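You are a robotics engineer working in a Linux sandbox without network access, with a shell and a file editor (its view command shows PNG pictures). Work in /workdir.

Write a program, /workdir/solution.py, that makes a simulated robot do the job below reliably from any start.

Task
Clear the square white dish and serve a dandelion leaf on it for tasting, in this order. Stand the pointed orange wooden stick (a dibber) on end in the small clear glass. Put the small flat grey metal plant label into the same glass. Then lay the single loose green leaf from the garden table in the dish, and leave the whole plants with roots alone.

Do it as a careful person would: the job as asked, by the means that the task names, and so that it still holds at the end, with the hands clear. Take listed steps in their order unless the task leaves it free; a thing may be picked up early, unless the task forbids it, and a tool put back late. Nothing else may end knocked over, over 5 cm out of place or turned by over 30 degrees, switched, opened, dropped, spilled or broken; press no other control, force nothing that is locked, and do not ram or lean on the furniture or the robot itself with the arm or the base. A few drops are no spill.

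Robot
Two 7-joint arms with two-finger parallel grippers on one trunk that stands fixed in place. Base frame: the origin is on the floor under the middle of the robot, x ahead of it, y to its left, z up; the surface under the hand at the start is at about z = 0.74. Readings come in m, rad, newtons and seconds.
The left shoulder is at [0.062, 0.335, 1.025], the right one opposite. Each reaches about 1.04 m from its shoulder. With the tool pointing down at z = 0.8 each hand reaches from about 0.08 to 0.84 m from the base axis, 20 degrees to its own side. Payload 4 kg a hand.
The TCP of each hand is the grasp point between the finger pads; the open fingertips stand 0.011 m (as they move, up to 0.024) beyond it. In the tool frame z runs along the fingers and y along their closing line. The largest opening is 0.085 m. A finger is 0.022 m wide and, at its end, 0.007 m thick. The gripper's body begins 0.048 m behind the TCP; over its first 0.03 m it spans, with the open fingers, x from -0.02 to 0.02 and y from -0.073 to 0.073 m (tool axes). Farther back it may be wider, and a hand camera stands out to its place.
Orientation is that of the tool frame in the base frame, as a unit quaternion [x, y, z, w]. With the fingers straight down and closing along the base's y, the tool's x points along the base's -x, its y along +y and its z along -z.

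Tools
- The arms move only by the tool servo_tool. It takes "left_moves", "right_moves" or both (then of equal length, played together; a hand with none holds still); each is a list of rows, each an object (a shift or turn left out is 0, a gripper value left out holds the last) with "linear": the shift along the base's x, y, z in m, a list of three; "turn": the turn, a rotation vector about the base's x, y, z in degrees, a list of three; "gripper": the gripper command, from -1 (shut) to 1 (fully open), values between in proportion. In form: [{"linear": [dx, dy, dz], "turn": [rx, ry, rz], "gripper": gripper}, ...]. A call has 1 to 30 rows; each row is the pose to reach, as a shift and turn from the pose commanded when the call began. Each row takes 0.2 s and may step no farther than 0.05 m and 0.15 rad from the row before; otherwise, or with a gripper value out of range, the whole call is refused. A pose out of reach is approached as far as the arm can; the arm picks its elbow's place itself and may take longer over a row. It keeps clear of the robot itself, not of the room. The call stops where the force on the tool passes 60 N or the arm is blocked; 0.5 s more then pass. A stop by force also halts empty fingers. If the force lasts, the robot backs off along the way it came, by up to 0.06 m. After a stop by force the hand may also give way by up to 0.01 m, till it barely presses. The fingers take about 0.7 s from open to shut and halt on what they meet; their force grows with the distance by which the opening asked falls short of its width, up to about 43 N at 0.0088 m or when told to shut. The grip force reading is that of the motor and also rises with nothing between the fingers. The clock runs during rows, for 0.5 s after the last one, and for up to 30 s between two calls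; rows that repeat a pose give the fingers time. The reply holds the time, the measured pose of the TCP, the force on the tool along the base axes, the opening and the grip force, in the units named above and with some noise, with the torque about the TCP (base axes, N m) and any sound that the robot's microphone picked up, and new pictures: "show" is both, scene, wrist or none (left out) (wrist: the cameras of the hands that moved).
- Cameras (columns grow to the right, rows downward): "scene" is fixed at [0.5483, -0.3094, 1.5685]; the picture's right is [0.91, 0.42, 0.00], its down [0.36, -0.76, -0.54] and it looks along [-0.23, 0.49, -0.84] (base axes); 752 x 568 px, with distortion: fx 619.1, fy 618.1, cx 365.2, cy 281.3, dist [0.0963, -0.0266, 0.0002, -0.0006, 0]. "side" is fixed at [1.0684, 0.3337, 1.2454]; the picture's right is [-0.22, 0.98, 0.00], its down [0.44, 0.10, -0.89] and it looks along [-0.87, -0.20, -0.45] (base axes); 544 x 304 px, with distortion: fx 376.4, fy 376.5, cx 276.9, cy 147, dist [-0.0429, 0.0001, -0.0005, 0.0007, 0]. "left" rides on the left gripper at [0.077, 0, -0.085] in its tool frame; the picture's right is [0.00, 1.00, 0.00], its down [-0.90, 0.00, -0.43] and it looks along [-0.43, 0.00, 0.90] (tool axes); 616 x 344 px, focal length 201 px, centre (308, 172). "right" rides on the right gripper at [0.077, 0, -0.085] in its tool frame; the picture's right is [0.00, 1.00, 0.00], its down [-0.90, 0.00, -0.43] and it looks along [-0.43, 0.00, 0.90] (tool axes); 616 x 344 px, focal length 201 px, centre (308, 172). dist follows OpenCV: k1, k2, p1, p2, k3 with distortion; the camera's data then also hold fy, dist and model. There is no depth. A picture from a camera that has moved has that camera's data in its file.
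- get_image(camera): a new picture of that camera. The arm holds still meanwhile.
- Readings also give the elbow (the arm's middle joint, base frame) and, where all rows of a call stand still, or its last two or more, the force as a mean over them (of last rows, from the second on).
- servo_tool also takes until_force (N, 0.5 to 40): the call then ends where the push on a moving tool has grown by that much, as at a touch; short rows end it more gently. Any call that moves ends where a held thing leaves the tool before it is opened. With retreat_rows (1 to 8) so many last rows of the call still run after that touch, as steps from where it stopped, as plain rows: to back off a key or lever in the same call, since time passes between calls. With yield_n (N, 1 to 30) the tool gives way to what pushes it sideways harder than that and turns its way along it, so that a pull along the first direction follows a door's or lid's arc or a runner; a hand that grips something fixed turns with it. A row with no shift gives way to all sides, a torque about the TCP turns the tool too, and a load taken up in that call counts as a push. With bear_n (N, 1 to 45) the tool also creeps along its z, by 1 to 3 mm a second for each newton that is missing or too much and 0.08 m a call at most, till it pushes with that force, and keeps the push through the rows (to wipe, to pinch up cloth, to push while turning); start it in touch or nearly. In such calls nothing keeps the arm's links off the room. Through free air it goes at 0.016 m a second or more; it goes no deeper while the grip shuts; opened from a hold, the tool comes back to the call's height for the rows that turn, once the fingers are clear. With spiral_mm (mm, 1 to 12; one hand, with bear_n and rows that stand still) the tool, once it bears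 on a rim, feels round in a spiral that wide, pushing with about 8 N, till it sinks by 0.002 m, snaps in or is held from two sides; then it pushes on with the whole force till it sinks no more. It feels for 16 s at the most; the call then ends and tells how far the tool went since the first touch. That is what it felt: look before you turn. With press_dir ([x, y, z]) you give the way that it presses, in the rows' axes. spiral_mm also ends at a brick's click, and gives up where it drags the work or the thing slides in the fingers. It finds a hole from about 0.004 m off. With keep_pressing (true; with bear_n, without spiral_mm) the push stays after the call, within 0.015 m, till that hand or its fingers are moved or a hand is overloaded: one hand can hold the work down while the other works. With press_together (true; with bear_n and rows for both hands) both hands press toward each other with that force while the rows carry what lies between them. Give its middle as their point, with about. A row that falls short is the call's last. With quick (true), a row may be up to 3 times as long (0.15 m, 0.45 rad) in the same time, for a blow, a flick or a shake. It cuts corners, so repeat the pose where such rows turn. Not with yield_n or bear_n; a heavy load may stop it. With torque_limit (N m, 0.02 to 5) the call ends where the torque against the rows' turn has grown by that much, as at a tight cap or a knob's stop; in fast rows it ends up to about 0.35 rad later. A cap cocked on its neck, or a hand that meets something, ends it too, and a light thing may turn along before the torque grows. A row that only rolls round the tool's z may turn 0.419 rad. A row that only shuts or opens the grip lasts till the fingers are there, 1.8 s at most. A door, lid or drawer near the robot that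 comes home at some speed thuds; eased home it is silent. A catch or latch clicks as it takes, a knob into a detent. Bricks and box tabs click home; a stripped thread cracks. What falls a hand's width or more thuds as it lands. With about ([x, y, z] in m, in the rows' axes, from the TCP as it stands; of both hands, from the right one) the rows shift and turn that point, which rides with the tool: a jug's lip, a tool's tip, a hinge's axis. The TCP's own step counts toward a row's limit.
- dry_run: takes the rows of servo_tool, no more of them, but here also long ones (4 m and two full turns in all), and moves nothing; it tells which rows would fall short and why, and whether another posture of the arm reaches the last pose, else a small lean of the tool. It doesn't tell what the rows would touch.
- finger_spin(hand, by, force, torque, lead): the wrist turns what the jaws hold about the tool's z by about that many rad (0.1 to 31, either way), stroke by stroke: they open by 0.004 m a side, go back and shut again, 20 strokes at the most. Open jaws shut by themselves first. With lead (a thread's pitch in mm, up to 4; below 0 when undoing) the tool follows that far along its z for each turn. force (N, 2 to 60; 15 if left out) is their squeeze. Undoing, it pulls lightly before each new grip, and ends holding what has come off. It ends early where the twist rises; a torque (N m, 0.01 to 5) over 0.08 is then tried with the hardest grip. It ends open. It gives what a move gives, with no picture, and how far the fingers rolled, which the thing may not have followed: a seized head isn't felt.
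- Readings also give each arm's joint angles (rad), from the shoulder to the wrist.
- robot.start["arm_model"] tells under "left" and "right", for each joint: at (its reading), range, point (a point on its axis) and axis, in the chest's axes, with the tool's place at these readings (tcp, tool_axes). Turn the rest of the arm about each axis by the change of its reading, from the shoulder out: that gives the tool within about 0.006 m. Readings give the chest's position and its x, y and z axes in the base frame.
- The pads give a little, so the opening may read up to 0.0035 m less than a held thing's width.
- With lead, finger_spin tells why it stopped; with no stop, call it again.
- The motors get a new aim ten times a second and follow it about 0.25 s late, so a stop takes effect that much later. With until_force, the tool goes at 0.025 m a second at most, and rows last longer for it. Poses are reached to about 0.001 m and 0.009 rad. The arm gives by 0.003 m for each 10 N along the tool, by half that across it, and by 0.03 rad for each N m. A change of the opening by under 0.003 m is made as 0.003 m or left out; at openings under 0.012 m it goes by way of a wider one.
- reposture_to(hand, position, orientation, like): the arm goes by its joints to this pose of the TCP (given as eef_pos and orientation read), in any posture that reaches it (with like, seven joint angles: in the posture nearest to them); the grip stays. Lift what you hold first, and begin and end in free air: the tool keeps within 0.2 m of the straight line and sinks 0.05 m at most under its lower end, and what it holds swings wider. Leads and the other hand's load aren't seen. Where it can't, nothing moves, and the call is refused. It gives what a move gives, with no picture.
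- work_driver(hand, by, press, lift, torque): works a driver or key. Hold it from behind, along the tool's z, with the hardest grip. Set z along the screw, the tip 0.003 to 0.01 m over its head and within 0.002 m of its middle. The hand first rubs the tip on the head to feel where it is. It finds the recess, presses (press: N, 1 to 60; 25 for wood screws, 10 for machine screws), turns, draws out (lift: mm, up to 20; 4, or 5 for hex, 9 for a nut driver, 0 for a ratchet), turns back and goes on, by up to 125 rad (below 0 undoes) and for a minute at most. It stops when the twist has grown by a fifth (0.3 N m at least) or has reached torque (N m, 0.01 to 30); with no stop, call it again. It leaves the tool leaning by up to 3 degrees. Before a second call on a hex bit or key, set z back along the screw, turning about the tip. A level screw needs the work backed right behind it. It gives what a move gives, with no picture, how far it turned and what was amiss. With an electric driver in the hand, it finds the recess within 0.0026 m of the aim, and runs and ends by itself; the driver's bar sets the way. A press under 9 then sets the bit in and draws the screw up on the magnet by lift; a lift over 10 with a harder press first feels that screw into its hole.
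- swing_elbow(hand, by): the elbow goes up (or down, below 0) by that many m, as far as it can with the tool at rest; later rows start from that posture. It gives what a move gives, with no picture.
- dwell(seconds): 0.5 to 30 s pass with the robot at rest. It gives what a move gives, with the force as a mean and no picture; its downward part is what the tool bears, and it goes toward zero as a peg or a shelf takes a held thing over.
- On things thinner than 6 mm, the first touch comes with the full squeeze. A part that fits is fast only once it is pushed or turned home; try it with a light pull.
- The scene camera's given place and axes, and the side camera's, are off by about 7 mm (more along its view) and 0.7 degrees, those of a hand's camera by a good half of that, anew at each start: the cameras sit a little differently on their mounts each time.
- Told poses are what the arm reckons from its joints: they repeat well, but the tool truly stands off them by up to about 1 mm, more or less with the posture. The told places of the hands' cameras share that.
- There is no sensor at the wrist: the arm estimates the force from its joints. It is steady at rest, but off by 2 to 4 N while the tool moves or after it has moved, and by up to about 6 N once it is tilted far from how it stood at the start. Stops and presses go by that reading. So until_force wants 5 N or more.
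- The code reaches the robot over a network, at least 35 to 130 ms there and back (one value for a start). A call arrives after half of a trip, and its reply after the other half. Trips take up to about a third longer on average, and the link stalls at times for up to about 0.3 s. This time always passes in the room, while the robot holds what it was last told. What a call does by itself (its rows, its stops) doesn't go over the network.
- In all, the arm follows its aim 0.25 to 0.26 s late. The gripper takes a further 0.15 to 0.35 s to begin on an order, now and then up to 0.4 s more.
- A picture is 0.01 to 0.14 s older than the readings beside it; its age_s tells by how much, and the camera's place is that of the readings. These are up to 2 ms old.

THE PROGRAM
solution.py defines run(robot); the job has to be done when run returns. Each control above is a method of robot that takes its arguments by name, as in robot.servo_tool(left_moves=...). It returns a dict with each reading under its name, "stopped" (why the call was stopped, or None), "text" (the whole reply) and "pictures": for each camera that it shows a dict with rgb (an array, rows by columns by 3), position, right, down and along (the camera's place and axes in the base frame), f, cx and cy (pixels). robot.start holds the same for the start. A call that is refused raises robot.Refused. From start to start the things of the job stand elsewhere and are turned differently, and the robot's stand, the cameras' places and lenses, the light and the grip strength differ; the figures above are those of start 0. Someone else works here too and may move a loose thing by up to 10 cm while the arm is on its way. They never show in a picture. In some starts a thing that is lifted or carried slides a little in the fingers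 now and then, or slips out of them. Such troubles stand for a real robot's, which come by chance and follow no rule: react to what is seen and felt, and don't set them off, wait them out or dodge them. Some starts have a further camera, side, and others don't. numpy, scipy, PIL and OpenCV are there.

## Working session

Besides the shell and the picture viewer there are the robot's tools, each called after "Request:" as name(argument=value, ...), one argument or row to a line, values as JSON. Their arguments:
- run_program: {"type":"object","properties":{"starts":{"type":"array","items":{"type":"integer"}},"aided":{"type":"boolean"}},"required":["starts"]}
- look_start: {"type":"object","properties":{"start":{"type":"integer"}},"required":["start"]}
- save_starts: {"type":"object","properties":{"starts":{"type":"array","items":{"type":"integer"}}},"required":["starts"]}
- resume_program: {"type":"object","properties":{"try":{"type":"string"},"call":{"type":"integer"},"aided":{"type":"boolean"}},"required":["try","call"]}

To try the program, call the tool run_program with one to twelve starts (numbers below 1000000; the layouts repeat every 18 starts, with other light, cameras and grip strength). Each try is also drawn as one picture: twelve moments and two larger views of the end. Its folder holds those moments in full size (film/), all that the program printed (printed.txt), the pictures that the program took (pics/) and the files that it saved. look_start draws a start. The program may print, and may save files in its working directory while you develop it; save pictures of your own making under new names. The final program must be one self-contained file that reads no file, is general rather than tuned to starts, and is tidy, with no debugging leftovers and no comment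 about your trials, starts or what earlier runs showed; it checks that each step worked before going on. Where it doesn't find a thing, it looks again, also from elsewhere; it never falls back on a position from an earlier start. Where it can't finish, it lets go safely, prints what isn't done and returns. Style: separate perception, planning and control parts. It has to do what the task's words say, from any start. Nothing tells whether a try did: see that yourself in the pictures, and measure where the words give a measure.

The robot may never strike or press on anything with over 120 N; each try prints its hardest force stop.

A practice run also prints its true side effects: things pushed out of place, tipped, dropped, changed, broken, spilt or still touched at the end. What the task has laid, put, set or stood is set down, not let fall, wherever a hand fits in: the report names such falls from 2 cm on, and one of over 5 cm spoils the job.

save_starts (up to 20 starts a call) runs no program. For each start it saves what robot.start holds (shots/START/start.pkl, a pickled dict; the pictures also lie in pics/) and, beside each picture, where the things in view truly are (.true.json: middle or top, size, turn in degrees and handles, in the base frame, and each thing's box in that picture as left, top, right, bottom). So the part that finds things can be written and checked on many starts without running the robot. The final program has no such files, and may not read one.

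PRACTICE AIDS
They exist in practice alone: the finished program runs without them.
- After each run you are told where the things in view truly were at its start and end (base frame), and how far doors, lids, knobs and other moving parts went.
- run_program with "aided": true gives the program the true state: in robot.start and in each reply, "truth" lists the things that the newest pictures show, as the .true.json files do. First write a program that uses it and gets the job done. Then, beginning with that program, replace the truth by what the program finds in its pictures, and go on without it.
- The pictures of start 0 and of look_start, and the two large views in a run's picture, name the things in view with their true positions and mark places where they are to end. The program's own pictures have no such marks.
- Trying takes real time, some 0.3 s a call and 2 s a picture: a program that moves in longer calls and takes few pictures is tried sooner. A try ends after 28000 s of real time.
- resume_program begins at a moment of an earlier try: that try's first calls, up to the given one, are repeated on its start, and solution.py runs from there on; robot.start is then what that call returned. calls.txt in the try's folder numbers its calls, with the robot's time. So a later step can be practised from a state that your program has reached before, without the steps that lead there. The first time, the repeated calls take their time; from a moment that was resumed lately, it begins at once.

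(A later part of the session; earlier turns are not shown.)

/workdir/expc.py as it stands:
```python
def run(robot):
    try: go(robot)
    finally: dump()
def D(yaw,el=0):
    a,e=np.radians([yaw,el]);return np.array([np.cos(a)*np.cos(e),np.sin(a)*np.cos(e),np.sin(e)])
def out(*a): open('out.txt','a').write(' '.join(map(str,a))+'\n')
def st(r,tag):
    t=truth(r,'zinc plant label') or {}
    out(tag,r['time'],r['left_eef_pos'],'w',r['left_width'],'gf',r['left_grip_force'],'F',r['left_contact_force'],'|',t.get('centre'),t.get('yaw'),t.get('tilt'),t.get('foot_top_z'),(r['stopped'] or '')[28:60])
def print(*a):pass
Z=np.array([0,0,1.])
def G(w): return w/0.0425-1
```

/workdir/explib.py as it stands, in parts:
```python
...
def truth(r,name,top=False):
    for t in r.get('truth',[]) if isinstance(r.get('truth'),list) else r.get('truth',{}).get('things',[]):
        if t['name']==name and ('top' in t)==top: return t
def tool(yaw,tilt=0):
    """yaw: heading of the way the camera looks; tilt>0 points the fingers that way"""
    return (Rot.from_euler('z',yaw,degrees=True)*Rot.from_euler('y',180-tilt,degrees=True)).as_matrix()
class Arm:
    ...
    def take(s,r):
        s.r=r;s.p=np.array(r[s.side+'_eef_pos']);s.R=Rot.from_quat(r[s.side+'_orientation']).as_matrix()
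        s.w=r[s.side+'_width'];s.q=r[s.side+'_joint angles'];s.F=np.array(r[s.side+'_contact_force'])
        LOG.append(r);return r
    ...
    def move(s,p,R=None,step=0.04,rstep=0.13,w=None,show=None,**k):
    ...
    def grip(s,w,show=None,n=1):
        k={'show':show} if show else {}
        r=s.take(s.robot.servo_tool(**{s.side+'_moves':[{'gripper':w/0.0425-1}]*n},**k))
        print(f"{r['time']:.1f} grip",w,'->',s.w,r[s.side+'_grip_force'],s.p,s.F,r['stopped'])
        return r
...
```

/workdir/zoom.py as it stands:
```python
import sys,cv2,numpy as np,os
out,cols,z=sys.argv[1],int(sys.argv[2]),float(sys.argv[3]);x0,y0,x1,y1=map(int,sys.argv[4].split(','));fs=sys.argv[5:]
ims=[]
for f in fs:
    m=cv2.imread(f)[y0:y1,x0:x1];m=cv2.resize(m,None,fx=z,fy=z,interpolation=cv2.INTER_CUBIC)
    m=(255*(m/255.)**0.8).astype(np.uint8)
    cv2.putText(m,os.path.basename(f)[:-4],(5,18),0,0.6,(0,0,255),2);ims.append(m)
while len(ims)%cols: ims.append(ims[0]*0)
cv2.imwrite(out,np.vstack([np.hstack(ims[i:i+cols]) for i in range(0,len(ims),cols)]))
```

```bash
cd /workdir; R=$(ls -d runs/* | tail -1); cat $R/out.txt | cut -c1-170; python3 zoom.py v/a.png 4 2.4 210,70,410,270 $(ls $R/pics/*left.png | tail -8)
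```

```text
pinch 46.7 [0.4999, 0.1272, 0.7718] w 0.0096 gf 10.3 F [-0.3, 0.2, 1.8] | [0.515, 0.121, 0.747] -21.0 1 [0.745, 0.748] 
over 48.5 [0.4676, 0.159, 0.7863] w 0.0096 gf 10.5 F [-0.4, -0.9, -1.2] | [0.482, 0.153, 0.761] -21.0 1 [0.76, 0.763] 
open 49.9 [0.4681, 0.1588, 0.7859] w 0.0196 gf 0.1 F [-0.3, 0.2, -0.6] | [0.482, 0.153, 0.753] -21.0 14 [0.746, 0.761] 
up 51.0 [0.4677, 0.1593, 0.8158] w 0.0196 gf 0.1 F [0.8, -0.3, -0.8] | [0.482, 0.153, 0.753] -21.0 14 [0.746, 0.761] 
{'name': 'zinc plant label', 'centre': [0.482, 0.153, 0.753], 'size': [0.058, 0.01, 0.002], 'yaw': -21.0, 'tilt': 14, 'foot_top_z': [0.746, 0.761]}
corner a 0.06937831108832677 0.7515642035987924
at 54.6 [0.4592, 0.1623, 0.7775] w 0.0196 gf 0.1 F [-1.2, 1.3, 1.6] | [0.482, 0.153, 0.753] -21.0 13 [0.746, 0.76] 
grip 56.5 [0.4591, 0.1624, 0.7776] w 0.01 gf 20.0 F [-0.5, 1.0, -0.6] | [0.483, 0.154, 0.753] -20.0 13 [0.746, 0.76] 
lift 57.9 [0.4591, 0.162, 0.7969] w 0.01 gf 19.9 F [-0.5, 0.1, -0.2] | [0.483, 0.153, 0.772] -20.0 13 [0.765, 0.779] 
tilt 61.5 [0.4692, 0.1906, 0.8272] w 0.01 gf 20.3 F [0.0, 0.8, -0.3] | [0.464, 0.191, 0.792] 2.0 66 [0.765, 0.819] 
wait 77.1 [0.4691, 0.1906, 0.8273] w 0.01 gf 19.8 F [0.0, 0.8, -0.3] | [0.464, 0.191, 0.792] 1.0 66 [0.765, 0.819] 
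wait 92.7 [0.4691, 0.1906, 0.8273] w 0.01 gf 20.0 F [0.0, 0.7, -0.2] | [0.464, 0.191, 0.792] 1.0 66 [0.765, 0.819] 
wait 108.3 [0.4691, 0.1906, 0.8273] w 0.01 gf 20.0 F [0.1, 0.6, -0.2] | [0.464, 0.191, 0.792] 0.0 66 [0.765, 0.819] 
wait 123.9 [0.4691, 0.1906, 0.8273] w 0.01 gf 20.3 F [0.1, 0.7, -0.2] | [0.464, 0.191, 0.792] 0.0 66 [0.765, 0.819] 
end 124.9 [0.4691, 0.1906, 0.8273] w 0.01 gf 19.9 F [0.1, 0.6, -0.2] | [0.464, 0.191, 0.792] 0.0 66 [0.765, 0.819] 
```

View /workdir/v/a.png

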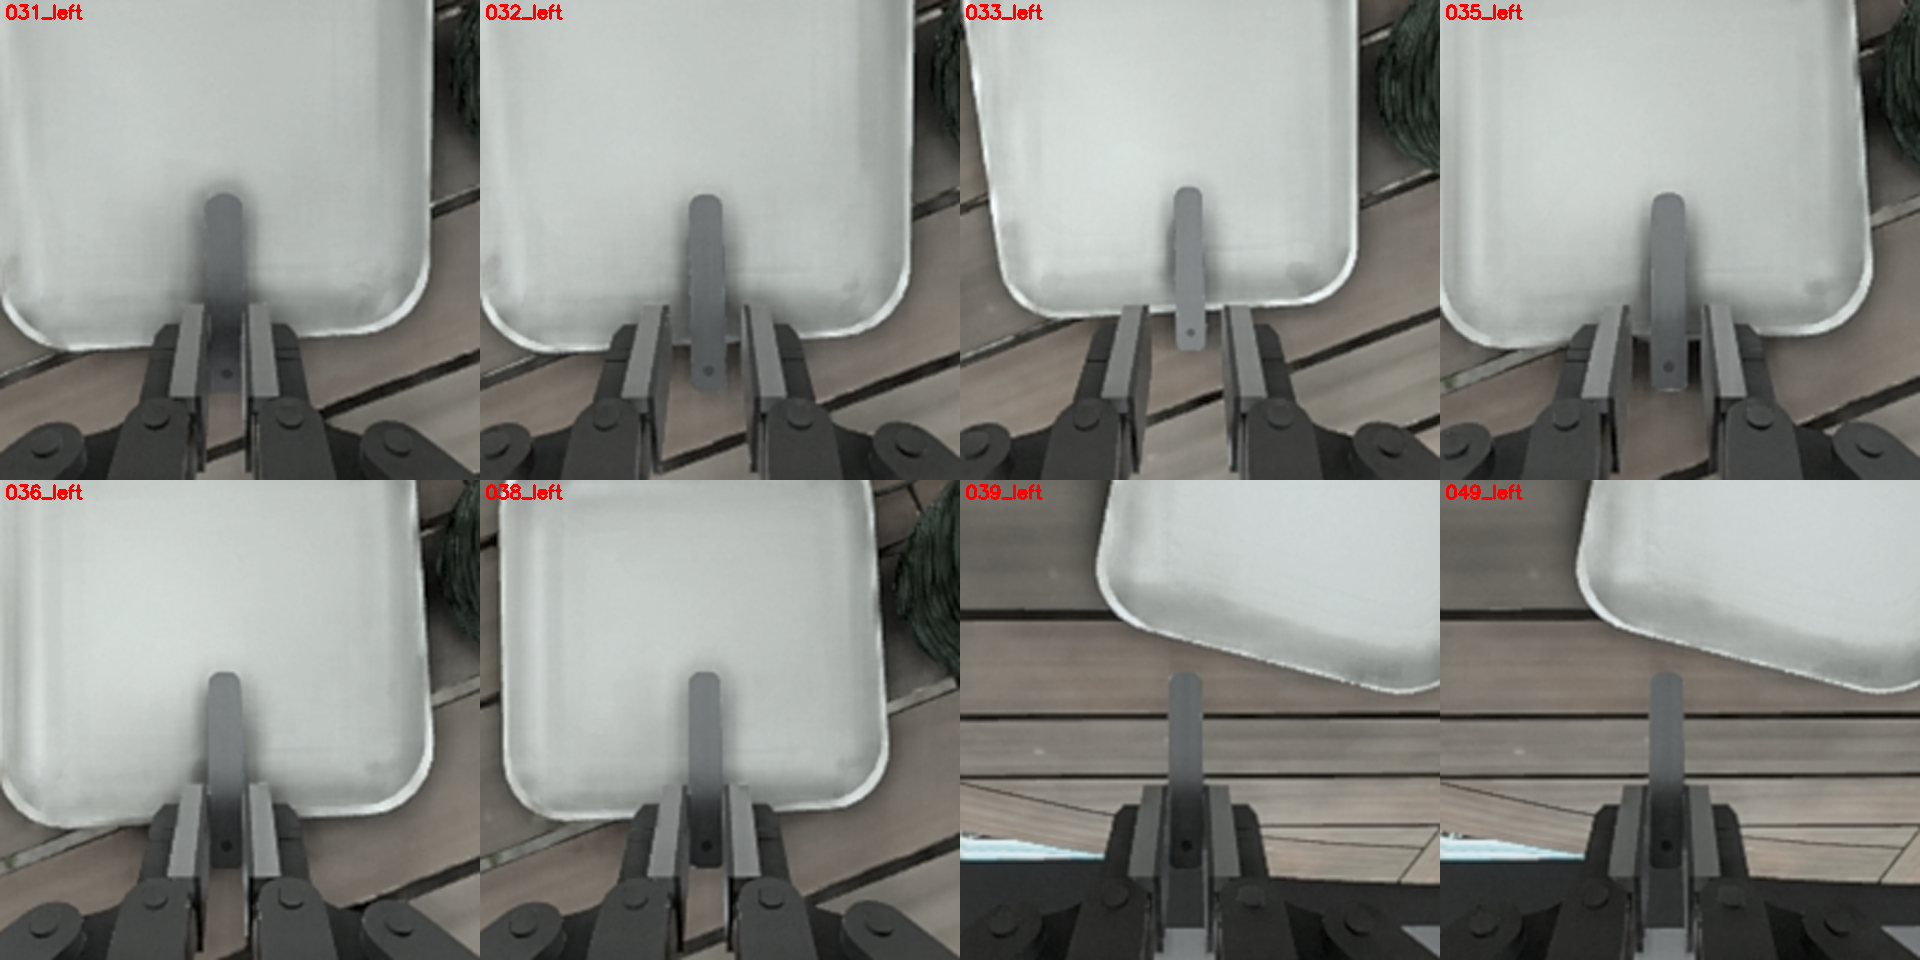

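```bash
cd /workdir; cat > exp11.py <<'E'
def sl(r,tag):
    t=truth(r,'dandelion leaf') or {}
    out(tag,r['time'],r['left_eef_pos'],'w',r['left_width'],'gf',r['left_grip_force'],'F',r['left_contact_force'],'|',t.get('centre'),t.get('top_z'),t.get('lies_open'),t.get('own_corners'),(r['stopped'] or '')[28:60])
def go(robot):
    L=Arm(robot,'left');Rr=Arm(robot,'right')
    L.take(Rr.move([0.25,-0.55,1.08]))
    L.move([0.46,0.0,0.92],tool(-130,0))
    r=L.move([0.45,-0.15,0.86],tool(-52,-10),w=0.04,show='both');sl(r,'look')
    for FR,OPEN,W,PRESS in VAR:
        out('---',FR,OPEN,W,PRESS)
        t=truth(r,'dandelion leaf');k=np.array(t['own_corners'])
        a=(k[0]+k[3])/2;b=(k[1]+k[2])/2;b=a+(b-a)*1.09
        u=b-a;yaw=np.degrees(np.arctan2(u[1],u[0]))
        P=a+FR*u;P[2]=0.764
        R=tool(yaw,0)
        L.move(P+0.02*Z,R,step=0.02,w=OPEN,show='wrist')
        L.move(P+0.004*Z,R,step=0.01)
        r=L.move(P-0.004*Z,R,step=0.001,until_force=5);sl(r,'touch')
        if PRESS: r=L.take(robot.servo_tool(left_moves=[dict(linear=[0,0,-PRESS])]*2))
        r=L.grip(W,n=4,show='wrist');sl(r,'grip')
        P=L.p.copy()
        r=L.move(L.p+0.06*Z,step=0.01,show='both');sl(r,'lift')
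        r=L.take(robot.dwell(seconds=10));sl(r,'wait')
        r=L.move(P+0.004*Z,step=0.01,show='wrist');sl(r,'down')
        r=L.grip(OPEN,n=4);sl(r,'open')
        r=L.move(L.p+0.05*Z,step=0.01,show='wrist');sl(r,'up')
E
(cat explib.py expc.py exp11.py; echo "VAR=[(0.6,0.04,0.0,0.001),(0.45,0.035,0.0,0.001),(0.6,0.04,0.008,0.001)]") > solution.py
```

```text
(no output)
```

Request:
resume_program(
  try="004_start12",
  call=15,
  aided=true,
)

```text
start 12: the program ran to its end; ended at 124 s after 33 calls; force stops 0; side effects: none; picture: runs/013_start12/film.png
truly, at the start (base frame, m): wooden dibber middle [0.48, 0.113, 0.76], turned 161.0 degrees; small glass top [0.47, 0.297, 0.749], turned 34.0 degrees; zinc plant label middle [0.514, 0.121, 0.747], turned -22.0 degrees; dandelion leaf middle [0.47, -0.171, 0.741], its own corners [[0.418, -0.118, 0.741], [0.481, -0.215, 0.743], [0.514, -0.204, 0.743], [0.423, -0.114, 0.741]], 100% lying open; dish top [0.527, 0.141, 0.746], turned 71.0 degrees; small glass middle [0.47, 0.297, 0.769], turned 34.0 degrees; twine spool middle [0.506, 0.036, 0.778], turned 90.0 degrees; short twine middle [0.591, -0.023, 0.741]; twine end middle [0.552, 0.032, 0.752]; cigarette stub middle [0.661, 0.046, 0.76], turned 98.0 degrees; cigarette stub middle [0.668, 0.036, 0.753], turned 170.0 degrees; twine coil middle [0.592, 0.064, 0.742]; wooden salad bowl middle [0.715, 0.46, 0.795], turned 90.0 degrees; cigarette stub middle [0.675, 0.048, 0.76], turned 78.0 degrees; cigarette stub middle [0.674, 0.047, 0.753], turned -174.0 degrees; chopping board middle [0.714, -0.21, 0.744], turned -48.0 degrees
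truly, at the end (base frame, m): wooden dibber middle [0.464, 0.278, 0.813], turned -116.0 degrees; small glass top [0.47, 0.297, 0.749], turned 34.0 degrees; zinc plant label middle [0.514, 0.121, 0.747], turned -22.0 degrees; dandelion leaf middle [0.472, -0.171, 0.748], its own corners [[0.417, -0.128, 0.761], [0.493, -0.207, 0.758], [0.519, -0.188, 0.745], [0.422, -0.123, 0.761]], 100% lying open; dish top [0.527, 0.141, 0.746], turned 71.0 degrees; short twine middle [0.591, -0.023, 0.741]; twine spool middle [0.506, 0.036, 0.778], turned 90.0 degrees; twine end middle [0.552, 0.032, 0.752]; chopping board middle [0.714, -0.21, 0.744], turned -48.0 degrees; twine coil middle [0.592, 0.064, 0.742]; cigarette stub middle [0.668, 0.036, 0.753], turned 170.0 degrees; cigarette stub middle [0.661, 0.046, 0.76], turned 98.0 degrees; cigarette stub middle [0.675, 0.048, 0.76], turned 78.0 degrees; cigarette stub middle [0.674, 0.047, 0.753], turned -174.0 degrees; ashtray middle [0.67, 0.052, 0.753], turned 90.0 degrees; cigarette stub middle [0.667, 0.058, 0.753], turned 174.0 degrees
```

```bash
cd /workdir; R=$(ls -d runs/* | tail -1); cat $R/out.txt | sed 's/0\.\([0-9]\)/.\1/g' | cut -c1-220; python3 zoom.py v/a.png 6 1.2 180,20,440,344 $(ls $R/pics/*left.png | tail -15)
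```

```text
look 46.2 [.4503, -.1507, .8603] w .0396 gf .1 F [.5, .7, .3] | [.47, -.171, .741] .744 1.0 [[.418, -.118, .741], [.481, -.215, .743], [.514, -.204, .743], [.423, -.114, .741]] 
--- .6 .04 .0 .001
touch 51.3 [.4713, -.1778, .7636] w .04 gf .6 F [-1.1, 1.2, 4.1] | [.47, -.171, .741] .747 1.0 [[.418, -.118, .741], [.481, -.214, .747], [.515, -.204, .741], [.423, -.114, .74]] 
grip 54.3 [.4709, -.1789, .7654] w .0016 gf 33.7 F [-1.4, -1.8, 6.8] | [.469, -.178, .75] .774 1.0 [[.414, -.144, .774], [.486, -.212, .757], [.515, -.202, .743], [.418, -.138, .774]] 
lift 56.3 [.4712, -.1773, .8203] w .0016 gf 33.3 F [.1, -.7, -.8] | [.47, -.174, .804] .827 1.0 [[.417, -.136, .827], [.49, -.208, .814], [.515, -.199, .793], [.421, -.13, .827]] 
wait 66.9 [.4711, -.1772, .8199] w .0016 gf 34.1 F [.1, -.7, -.9] | [.47, -.174, .803] .827 1.0 [[.417, -.135, .827], [.49, -.208, .813], [.515, -.199, .792], [.421, -.13, .827]] 
down 68.9 [.4712, -.1788, .7694] w .0016 gf 33.9 F [1.3, .5, .2] | [.47, -.176, .753] .776 1.0 [[.417, -.137, .776], [.489, -.21, .762], [.516, -.2, .743], [.421, -.132, .776]] 
open 7.9 [.4711, -.1787, .7691] w .0396 gf .0 F [1.3, .5, .2] | [.469, -.177, .75] .772 1.0 [[.418, -.134, .771], [.483, -.214, .757], [.514, -.203, .744], [.422, -.129, .772]] 
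up 72.9 [.4703, -.1791, .8193] w .0396 gf .1 F [-.8, .6, -.7] | [.469, -.177, .75] .772 1.0 [[.418, -.134, .771], [.483, -.214, .757], [.514, -.203, .744], [.423, -.129, .772]] 
--- .45 .035 .0 .001
touch 77.5 [.4588, -.1695, .7632] w .0348 gf .1 F [-.9, 2.0, 5.3] | [.469, -.177, .75] .772 1.0 [[.418, -.134, .771], [.483, -.214, .757], [.514, -.203, .744], [.423, -.129, .772]] 
grip 8.5 [.4612, -.1694, .7643] w .0016 gf 33.2 F [-.1, 2.0, 7.5] | [.471, -.175, .748] .763 1.0 [[.413, -.136, .756], [.492, -.209, .763], [.519, -.196, .746], [.417, -.131, .757]] 
lift 82.7 [.4594, -.169, .8193] w .0016 gf 34.1 F [.7, .6, -1.6] | [.469, -.175, .803] .818 1.0 [[.411, -.136, .812], [.49, -.209, .818], [.517, -.196, .801], [.415, -.131, .812]] 
wait 93.3 [.4593, -.1689, .819] w .0016 gf 34.1 F [.7, .6, -1.6] | [.469, -.175, .803] .817 1.0 [[.411, -.136, .811], [.49, -.209, .817], [.517, -.195, .801], [.415, -.13, .812]] 
down 95.3 [.4609, -.1693, .7683] w .0016 gf 33.5 F [.0, .5, 2.2] | [.47, -.175, .752] .766 1.0 [[.412, -.136, .76], [.491, -.209, .766], [.519, -.196, .75], [.416, -.131, .761]] 
open 97.4 [.461, -.1693, .7685] w .0348 gf .1 F [-.2, .5, 1.6] | [.47, -.176, .748] .761 1.0 [[.415, -.132, .761], [.488, -.213, .757], [.517, -.199, .744], [.42, -.128, .761]] 
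up 99.4 [.4611, -.1693, .8184] w .0348 gf .1 F [.1, .6, .2] | [.47, -.176, .748] .761 1.0 [[.415, -.132, .761], [.488, -.213, .757], [.517, -.199, .744], [.42, -.128, .761]] 
--- .6 .04 .008 .001
touch 103.8 [.4737, -.1796, .7627] w .0396 gf .3 F [-1.6, .7, 3.7] | [.47, -.176, .748] .761 1.0 [[.415, -.132, .761], [.488, -.213, .757], [.517, -.199, .744], [.42, -.128, .761]] 
grip 107.0 [.4748, -.1803, .7644] w .0081 gf 2.7 F [-.3, 1.3, 7.0] | [.472, -.173, .747] .759 1.0 [[.426, -.122, .759], [.49, -.21, .759], [.517, -.195, .745], [.43, -.118, .755]] 
lift 108.1 [.474, -.1796, .789] w .0075 gf .1 F [-.4, .1, -.1] | [.471, -.171, .748] .761 1.0 [[.417, -.128, .761], [.493, -.207, .758], [.519, -.188, .745], [.421, -.124, .761]] : the held thing left the tool; 
wait 118.8 [.4739, -.1792, .7891] w .0075 gf .1 F [.0, -.8, -.2] | [.472, -.171, .748] .761 1.0 [[.417, -.128, .761], [.493, -.207, .758], [.519, -.188, .745], [.421, -.124, .761]] 
down 12.2 [.4752, -.1808, .768] w .0075 gf .1 F [1.4, .3, 1.0] | [.472, -.17, .748] .761 1.0 [[.418, -.127, .761], [.493, -.207, .758], [.519, -.188, .745], [.422, -.123, .761]] 
open 122.0 [.4751, -.1808, .7681] w .0404 gf .1 F [1.4, .3, 1.0] | [.472, -.171, .748] .761 1.0 [[.417, -.128, .761], [.493, -.207, .758], [.519, -.188, .745], [.422, -.123, .761]] 
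up 124.0 [.4745, -.1806, .8181] w .0404 gf .2 F [.6, 1.1, -.8] | [.472, -.171, .748] .761 1.0 [[.417, -.128, .761], [.493, -.207, .758], [.519, -.188, .745], [.422, -.123, .761]] 
```

View /workdir/v/a.png

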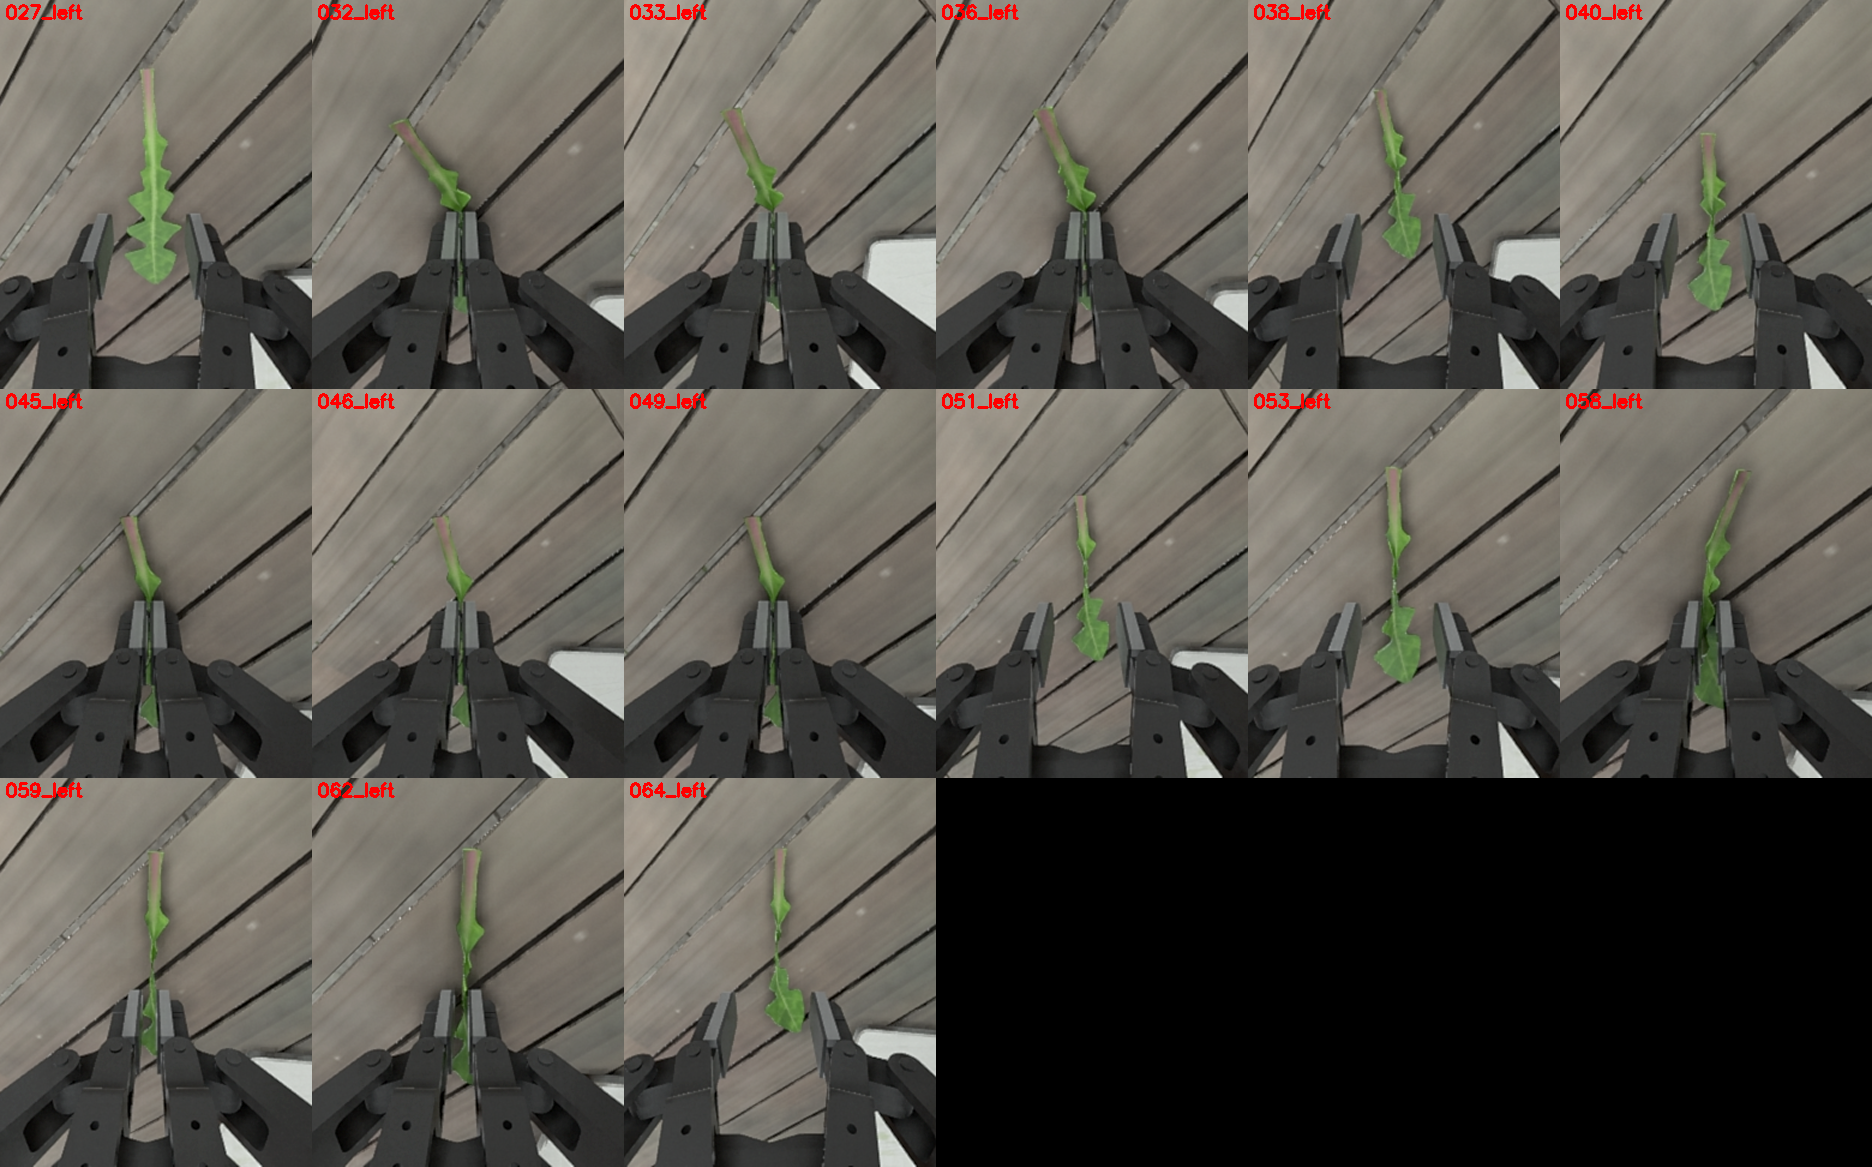

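```bash
cd /workdir; ls; ls runs; cat explib.py expc.py lib0.py; cat mont.py zoom.py pr.sh
```

```text
exp1.py
exp10.py
exp11.py
exp2.py
exp3.py
exp4.py
exp5.py
exp6.py
exp7.py
exp8.py
exp9.py
expc.py
explib.py
grid.py
lib0.py
mont.py
pics
pr.sh
runs
shots
solution.py
start0
summ.py
v
zoom.py
002_start0
003_start12
004_start12
005_start12
006_start12
007_start12
008_start12
009_start12
010_start12
011_start12
012_start12
013_start12
import numpy as np, pickle, math
from scipy.spatial.transform import Rotation as Rot
LOG=[]
def truth(r,name,top=False):
    for t in r.get('truth',[]) if isinstance(r.get('truth'),list) else r.get('truth',{}).get('things',[]):
        if t['name']==name and ('top' in t)==top: return t
def tool(yaw,tilt=0):
    """yaw: heading of the way the camera looks; tilt>0 points the fingers that way"""
    return (Rot.from_euler('z',yaw,degrees=True)*Rot.from_euler('y',180-tilt,degrees=True)).as_matrix()
class Arm:
    def __init__(s,robot,side):
        s.robot=robot;s.side=side;s.take(robot.start)
    def take(s,r):
        s.r=r;s.p=np.array(r[s.side+'_eef_pos']);s.R=Rot.from_quat(r[s.side+'_orientation']).as_matrix()
        s.w=r[s.side+'_width'];s.q=r[s.side+'_joint angles'];s.F=np.array(r[s.side+'_contact_force'])
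        LOG.append(r);return r
    def rows(s,p,R,step=0.04,rstep=0.13,g=None):
        d=np.array(p)-s.p;rv=Rot.from_matrix(R@s.R.T).as_rotvec()
        n=max(1,math.ceil(max(np.linalg.norm(d)/step,np.linalg.norm(rv)/rstep)))
        out=[dict(linear=(d*i/n).tolist(),turn=np.degrees(rv*i/n).tolist()) for i in range(1,n+1)]
        if g is not None:
            for o in out:o['gripper']=g
        return out
    def move(s,p,R=None,step=0.04,rstep=0.13,w=None,show=None,**k):
        R=s.R if R is None else R
        for it in range(10):
            rows=s.rows(p,R,step,rstep,None if w is None else w/0.0425-1)
            kk=dict(k)
            if show and len(rows)<=29: kk['show']=show; rows=rows+[rows[-1]]
            r=s.take(s.robot.servo_tool(**{s.side+'_moves':rows[:30]},**kk))
            if len(rows)<=30 or r['stopped']:break
        print(f"{r['time']:.1f} move",s.side,np.round(p,4),'->',s.p,'ang %.2f'%np.degrees(Rot.from_matrix(R@s.R.T).magnitude()),'w',s.w,'gf',r[s.side+'_grip_force'],'F',s.F,'q',s.q,r['stopped'])
        return r
    def grip(s,w,show=None,n=1):
        k={'show':show} if show else {}
        r=s.take(s.robot.servo_tool(**{s.side+'_moves':[{'gripper':w/0.0425-1}]*n},**k))
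        print(f"{r['time']:.1f} grip",w,'->',s.w,r[s.side+'_grip_force'],s.p,s.F,r['stopped'])
        return r
def dump():
    pickle.dump(LOG,open('log.pkl','wb'))
def run(robot):
    try: go(robot)
    finally: dump()
def D(yaw,el=0):
    a,e=np.radians([yaw,el]);return np.array([np.cos(a)*np.cos(e),np.sin(a)*np.cos(e),np.sin(e)])
def out(*a): open('out.txt','a').write(' '.join(map(str,a))+'\n')
def st(r,tag):
    t=truth(r,'zinc plant label') or {}
    out(tag,r['time'],r['left_eef_pos'],'w',r['left_width'],'gf',r['left_grip_force'],'F',r['left_contact_force'],'|',t.get('centre'),t.get('yaw'),t.get('tilt'),t.get('foot_top_z'),(r['stopped'] or '')[28:60])
def print(*a):pass
Z=np.array([0,0,1.])
def G(w): return w/0.0425-1
import json,glob,pickle,numpy as np,cv2
def load(s):
    d=pickle.load(open(f'shots/{s}/start.pkl','rb'))
    T={}
    for f in glob.glob(f'shots/{s}/pics/*.true.json'):
        for t in json.load(open(f))['things']:
            k=t['name']+('*' if 'top' in t else '')
            T.setdefault(k,t)
    return d,T
def proj(p,X):
    X=np.atleast_2d(X)-p['position']
    z=X@p['along'];x=X@p['right']/z;y=X@p['down']/z
    if 'dist' in p:
        k1,k2,p1,p2,k3=p['dist'];r2=x*x+y*y;g=1+k1*r2+k2*r2*r2+k3*r2**3
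        x,y=x*g+2*p1*x*y+p2*(r2+2*x*x),y*g+p1*(r2+2*y*y)+2*p2*x*y
    return np.c_[p['f']*x+p['cx'],p.get('fy',p['f'])*y+p['cy']]
def crop(p,X,h,z):
    u,v=proj(p,X)[0]
    M=np.array([[z,0,z*(h-u)],[0,z,z*(h-v)]])
    return cv2.warpAffine(p['rgb'][:,:,::-1].copy(),M,(2*h*z,2*h*z),flags=cv2.INTER_CUBIC)
import sys,cv2,glob,numpy as np,os
# usage: mont.py out cols scale files...
out,cols,sc=sys.argv[1],int(sys.argv[2]),float(sys.argv[3]);fs=sys.argv[4:]
ims=[]
for f in fs:
    m=cv2.imread(f);m=cv2.resize(m,None,fx=sc,fy=sc,interpolation=cv2.INTER_CUBIC if sc>1 else cv2.INTER_AREA)
    cv2.putText(m,os.path.basename(f)[:-4],(5,18),0,0.6,(0,0,255),2);ims.append(m)
h=max(m.shape[0] for m in ims);w=max(m.shape[1] for m in ims)
ims=[cv2.copyMakeBorder(m,0,h-m.shape[0],0,w-m.shape[1],0) for m in ims]
while len(ims)%cols: ims.append(ims[0]*0)
cv2.imwrite(out,np.vstack([np.hstack(ims[i:i+cols]) for i in range(0,len(ims),cols)]))
import sys,cv2,numpy as np,os
out,cols,z=sys.argv[1],int(sys.argv[2]),float(sys.argv[3]);x0,y0,x1,y1=map(int,sys.argv[4].split(','));fs=sys.argv[5:]
ims=[]
for f in fs:
    m=cv2.imread(f)[y0:y1,x0:x1];m=cv2.resize(m,None,fx=z,fy=z,interpolation=cv2.INTER_CUBIC)
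    m=(255*(m/255.)**0.8).astype(np.uint8)
    cv2.putText(m,os.path.basename(f)[:-4],(5,18),0,0.6,(0,0,255),2);ims.append(m)
while len(ims)%cols: ims.append(ims[0]*0)
cv2.imwrite(out,np.vstack([np.hstack(ims[i:i+cols]) for i in range(0,len(ims),cols)]))
sed -e "s/'size': \[[^]]*\], //; s/'name': //; s/stopped in row.*/STOP/; s/ q \[[^]]*\]//" $1/printed.txt | cut -c1-${2:-200}
```

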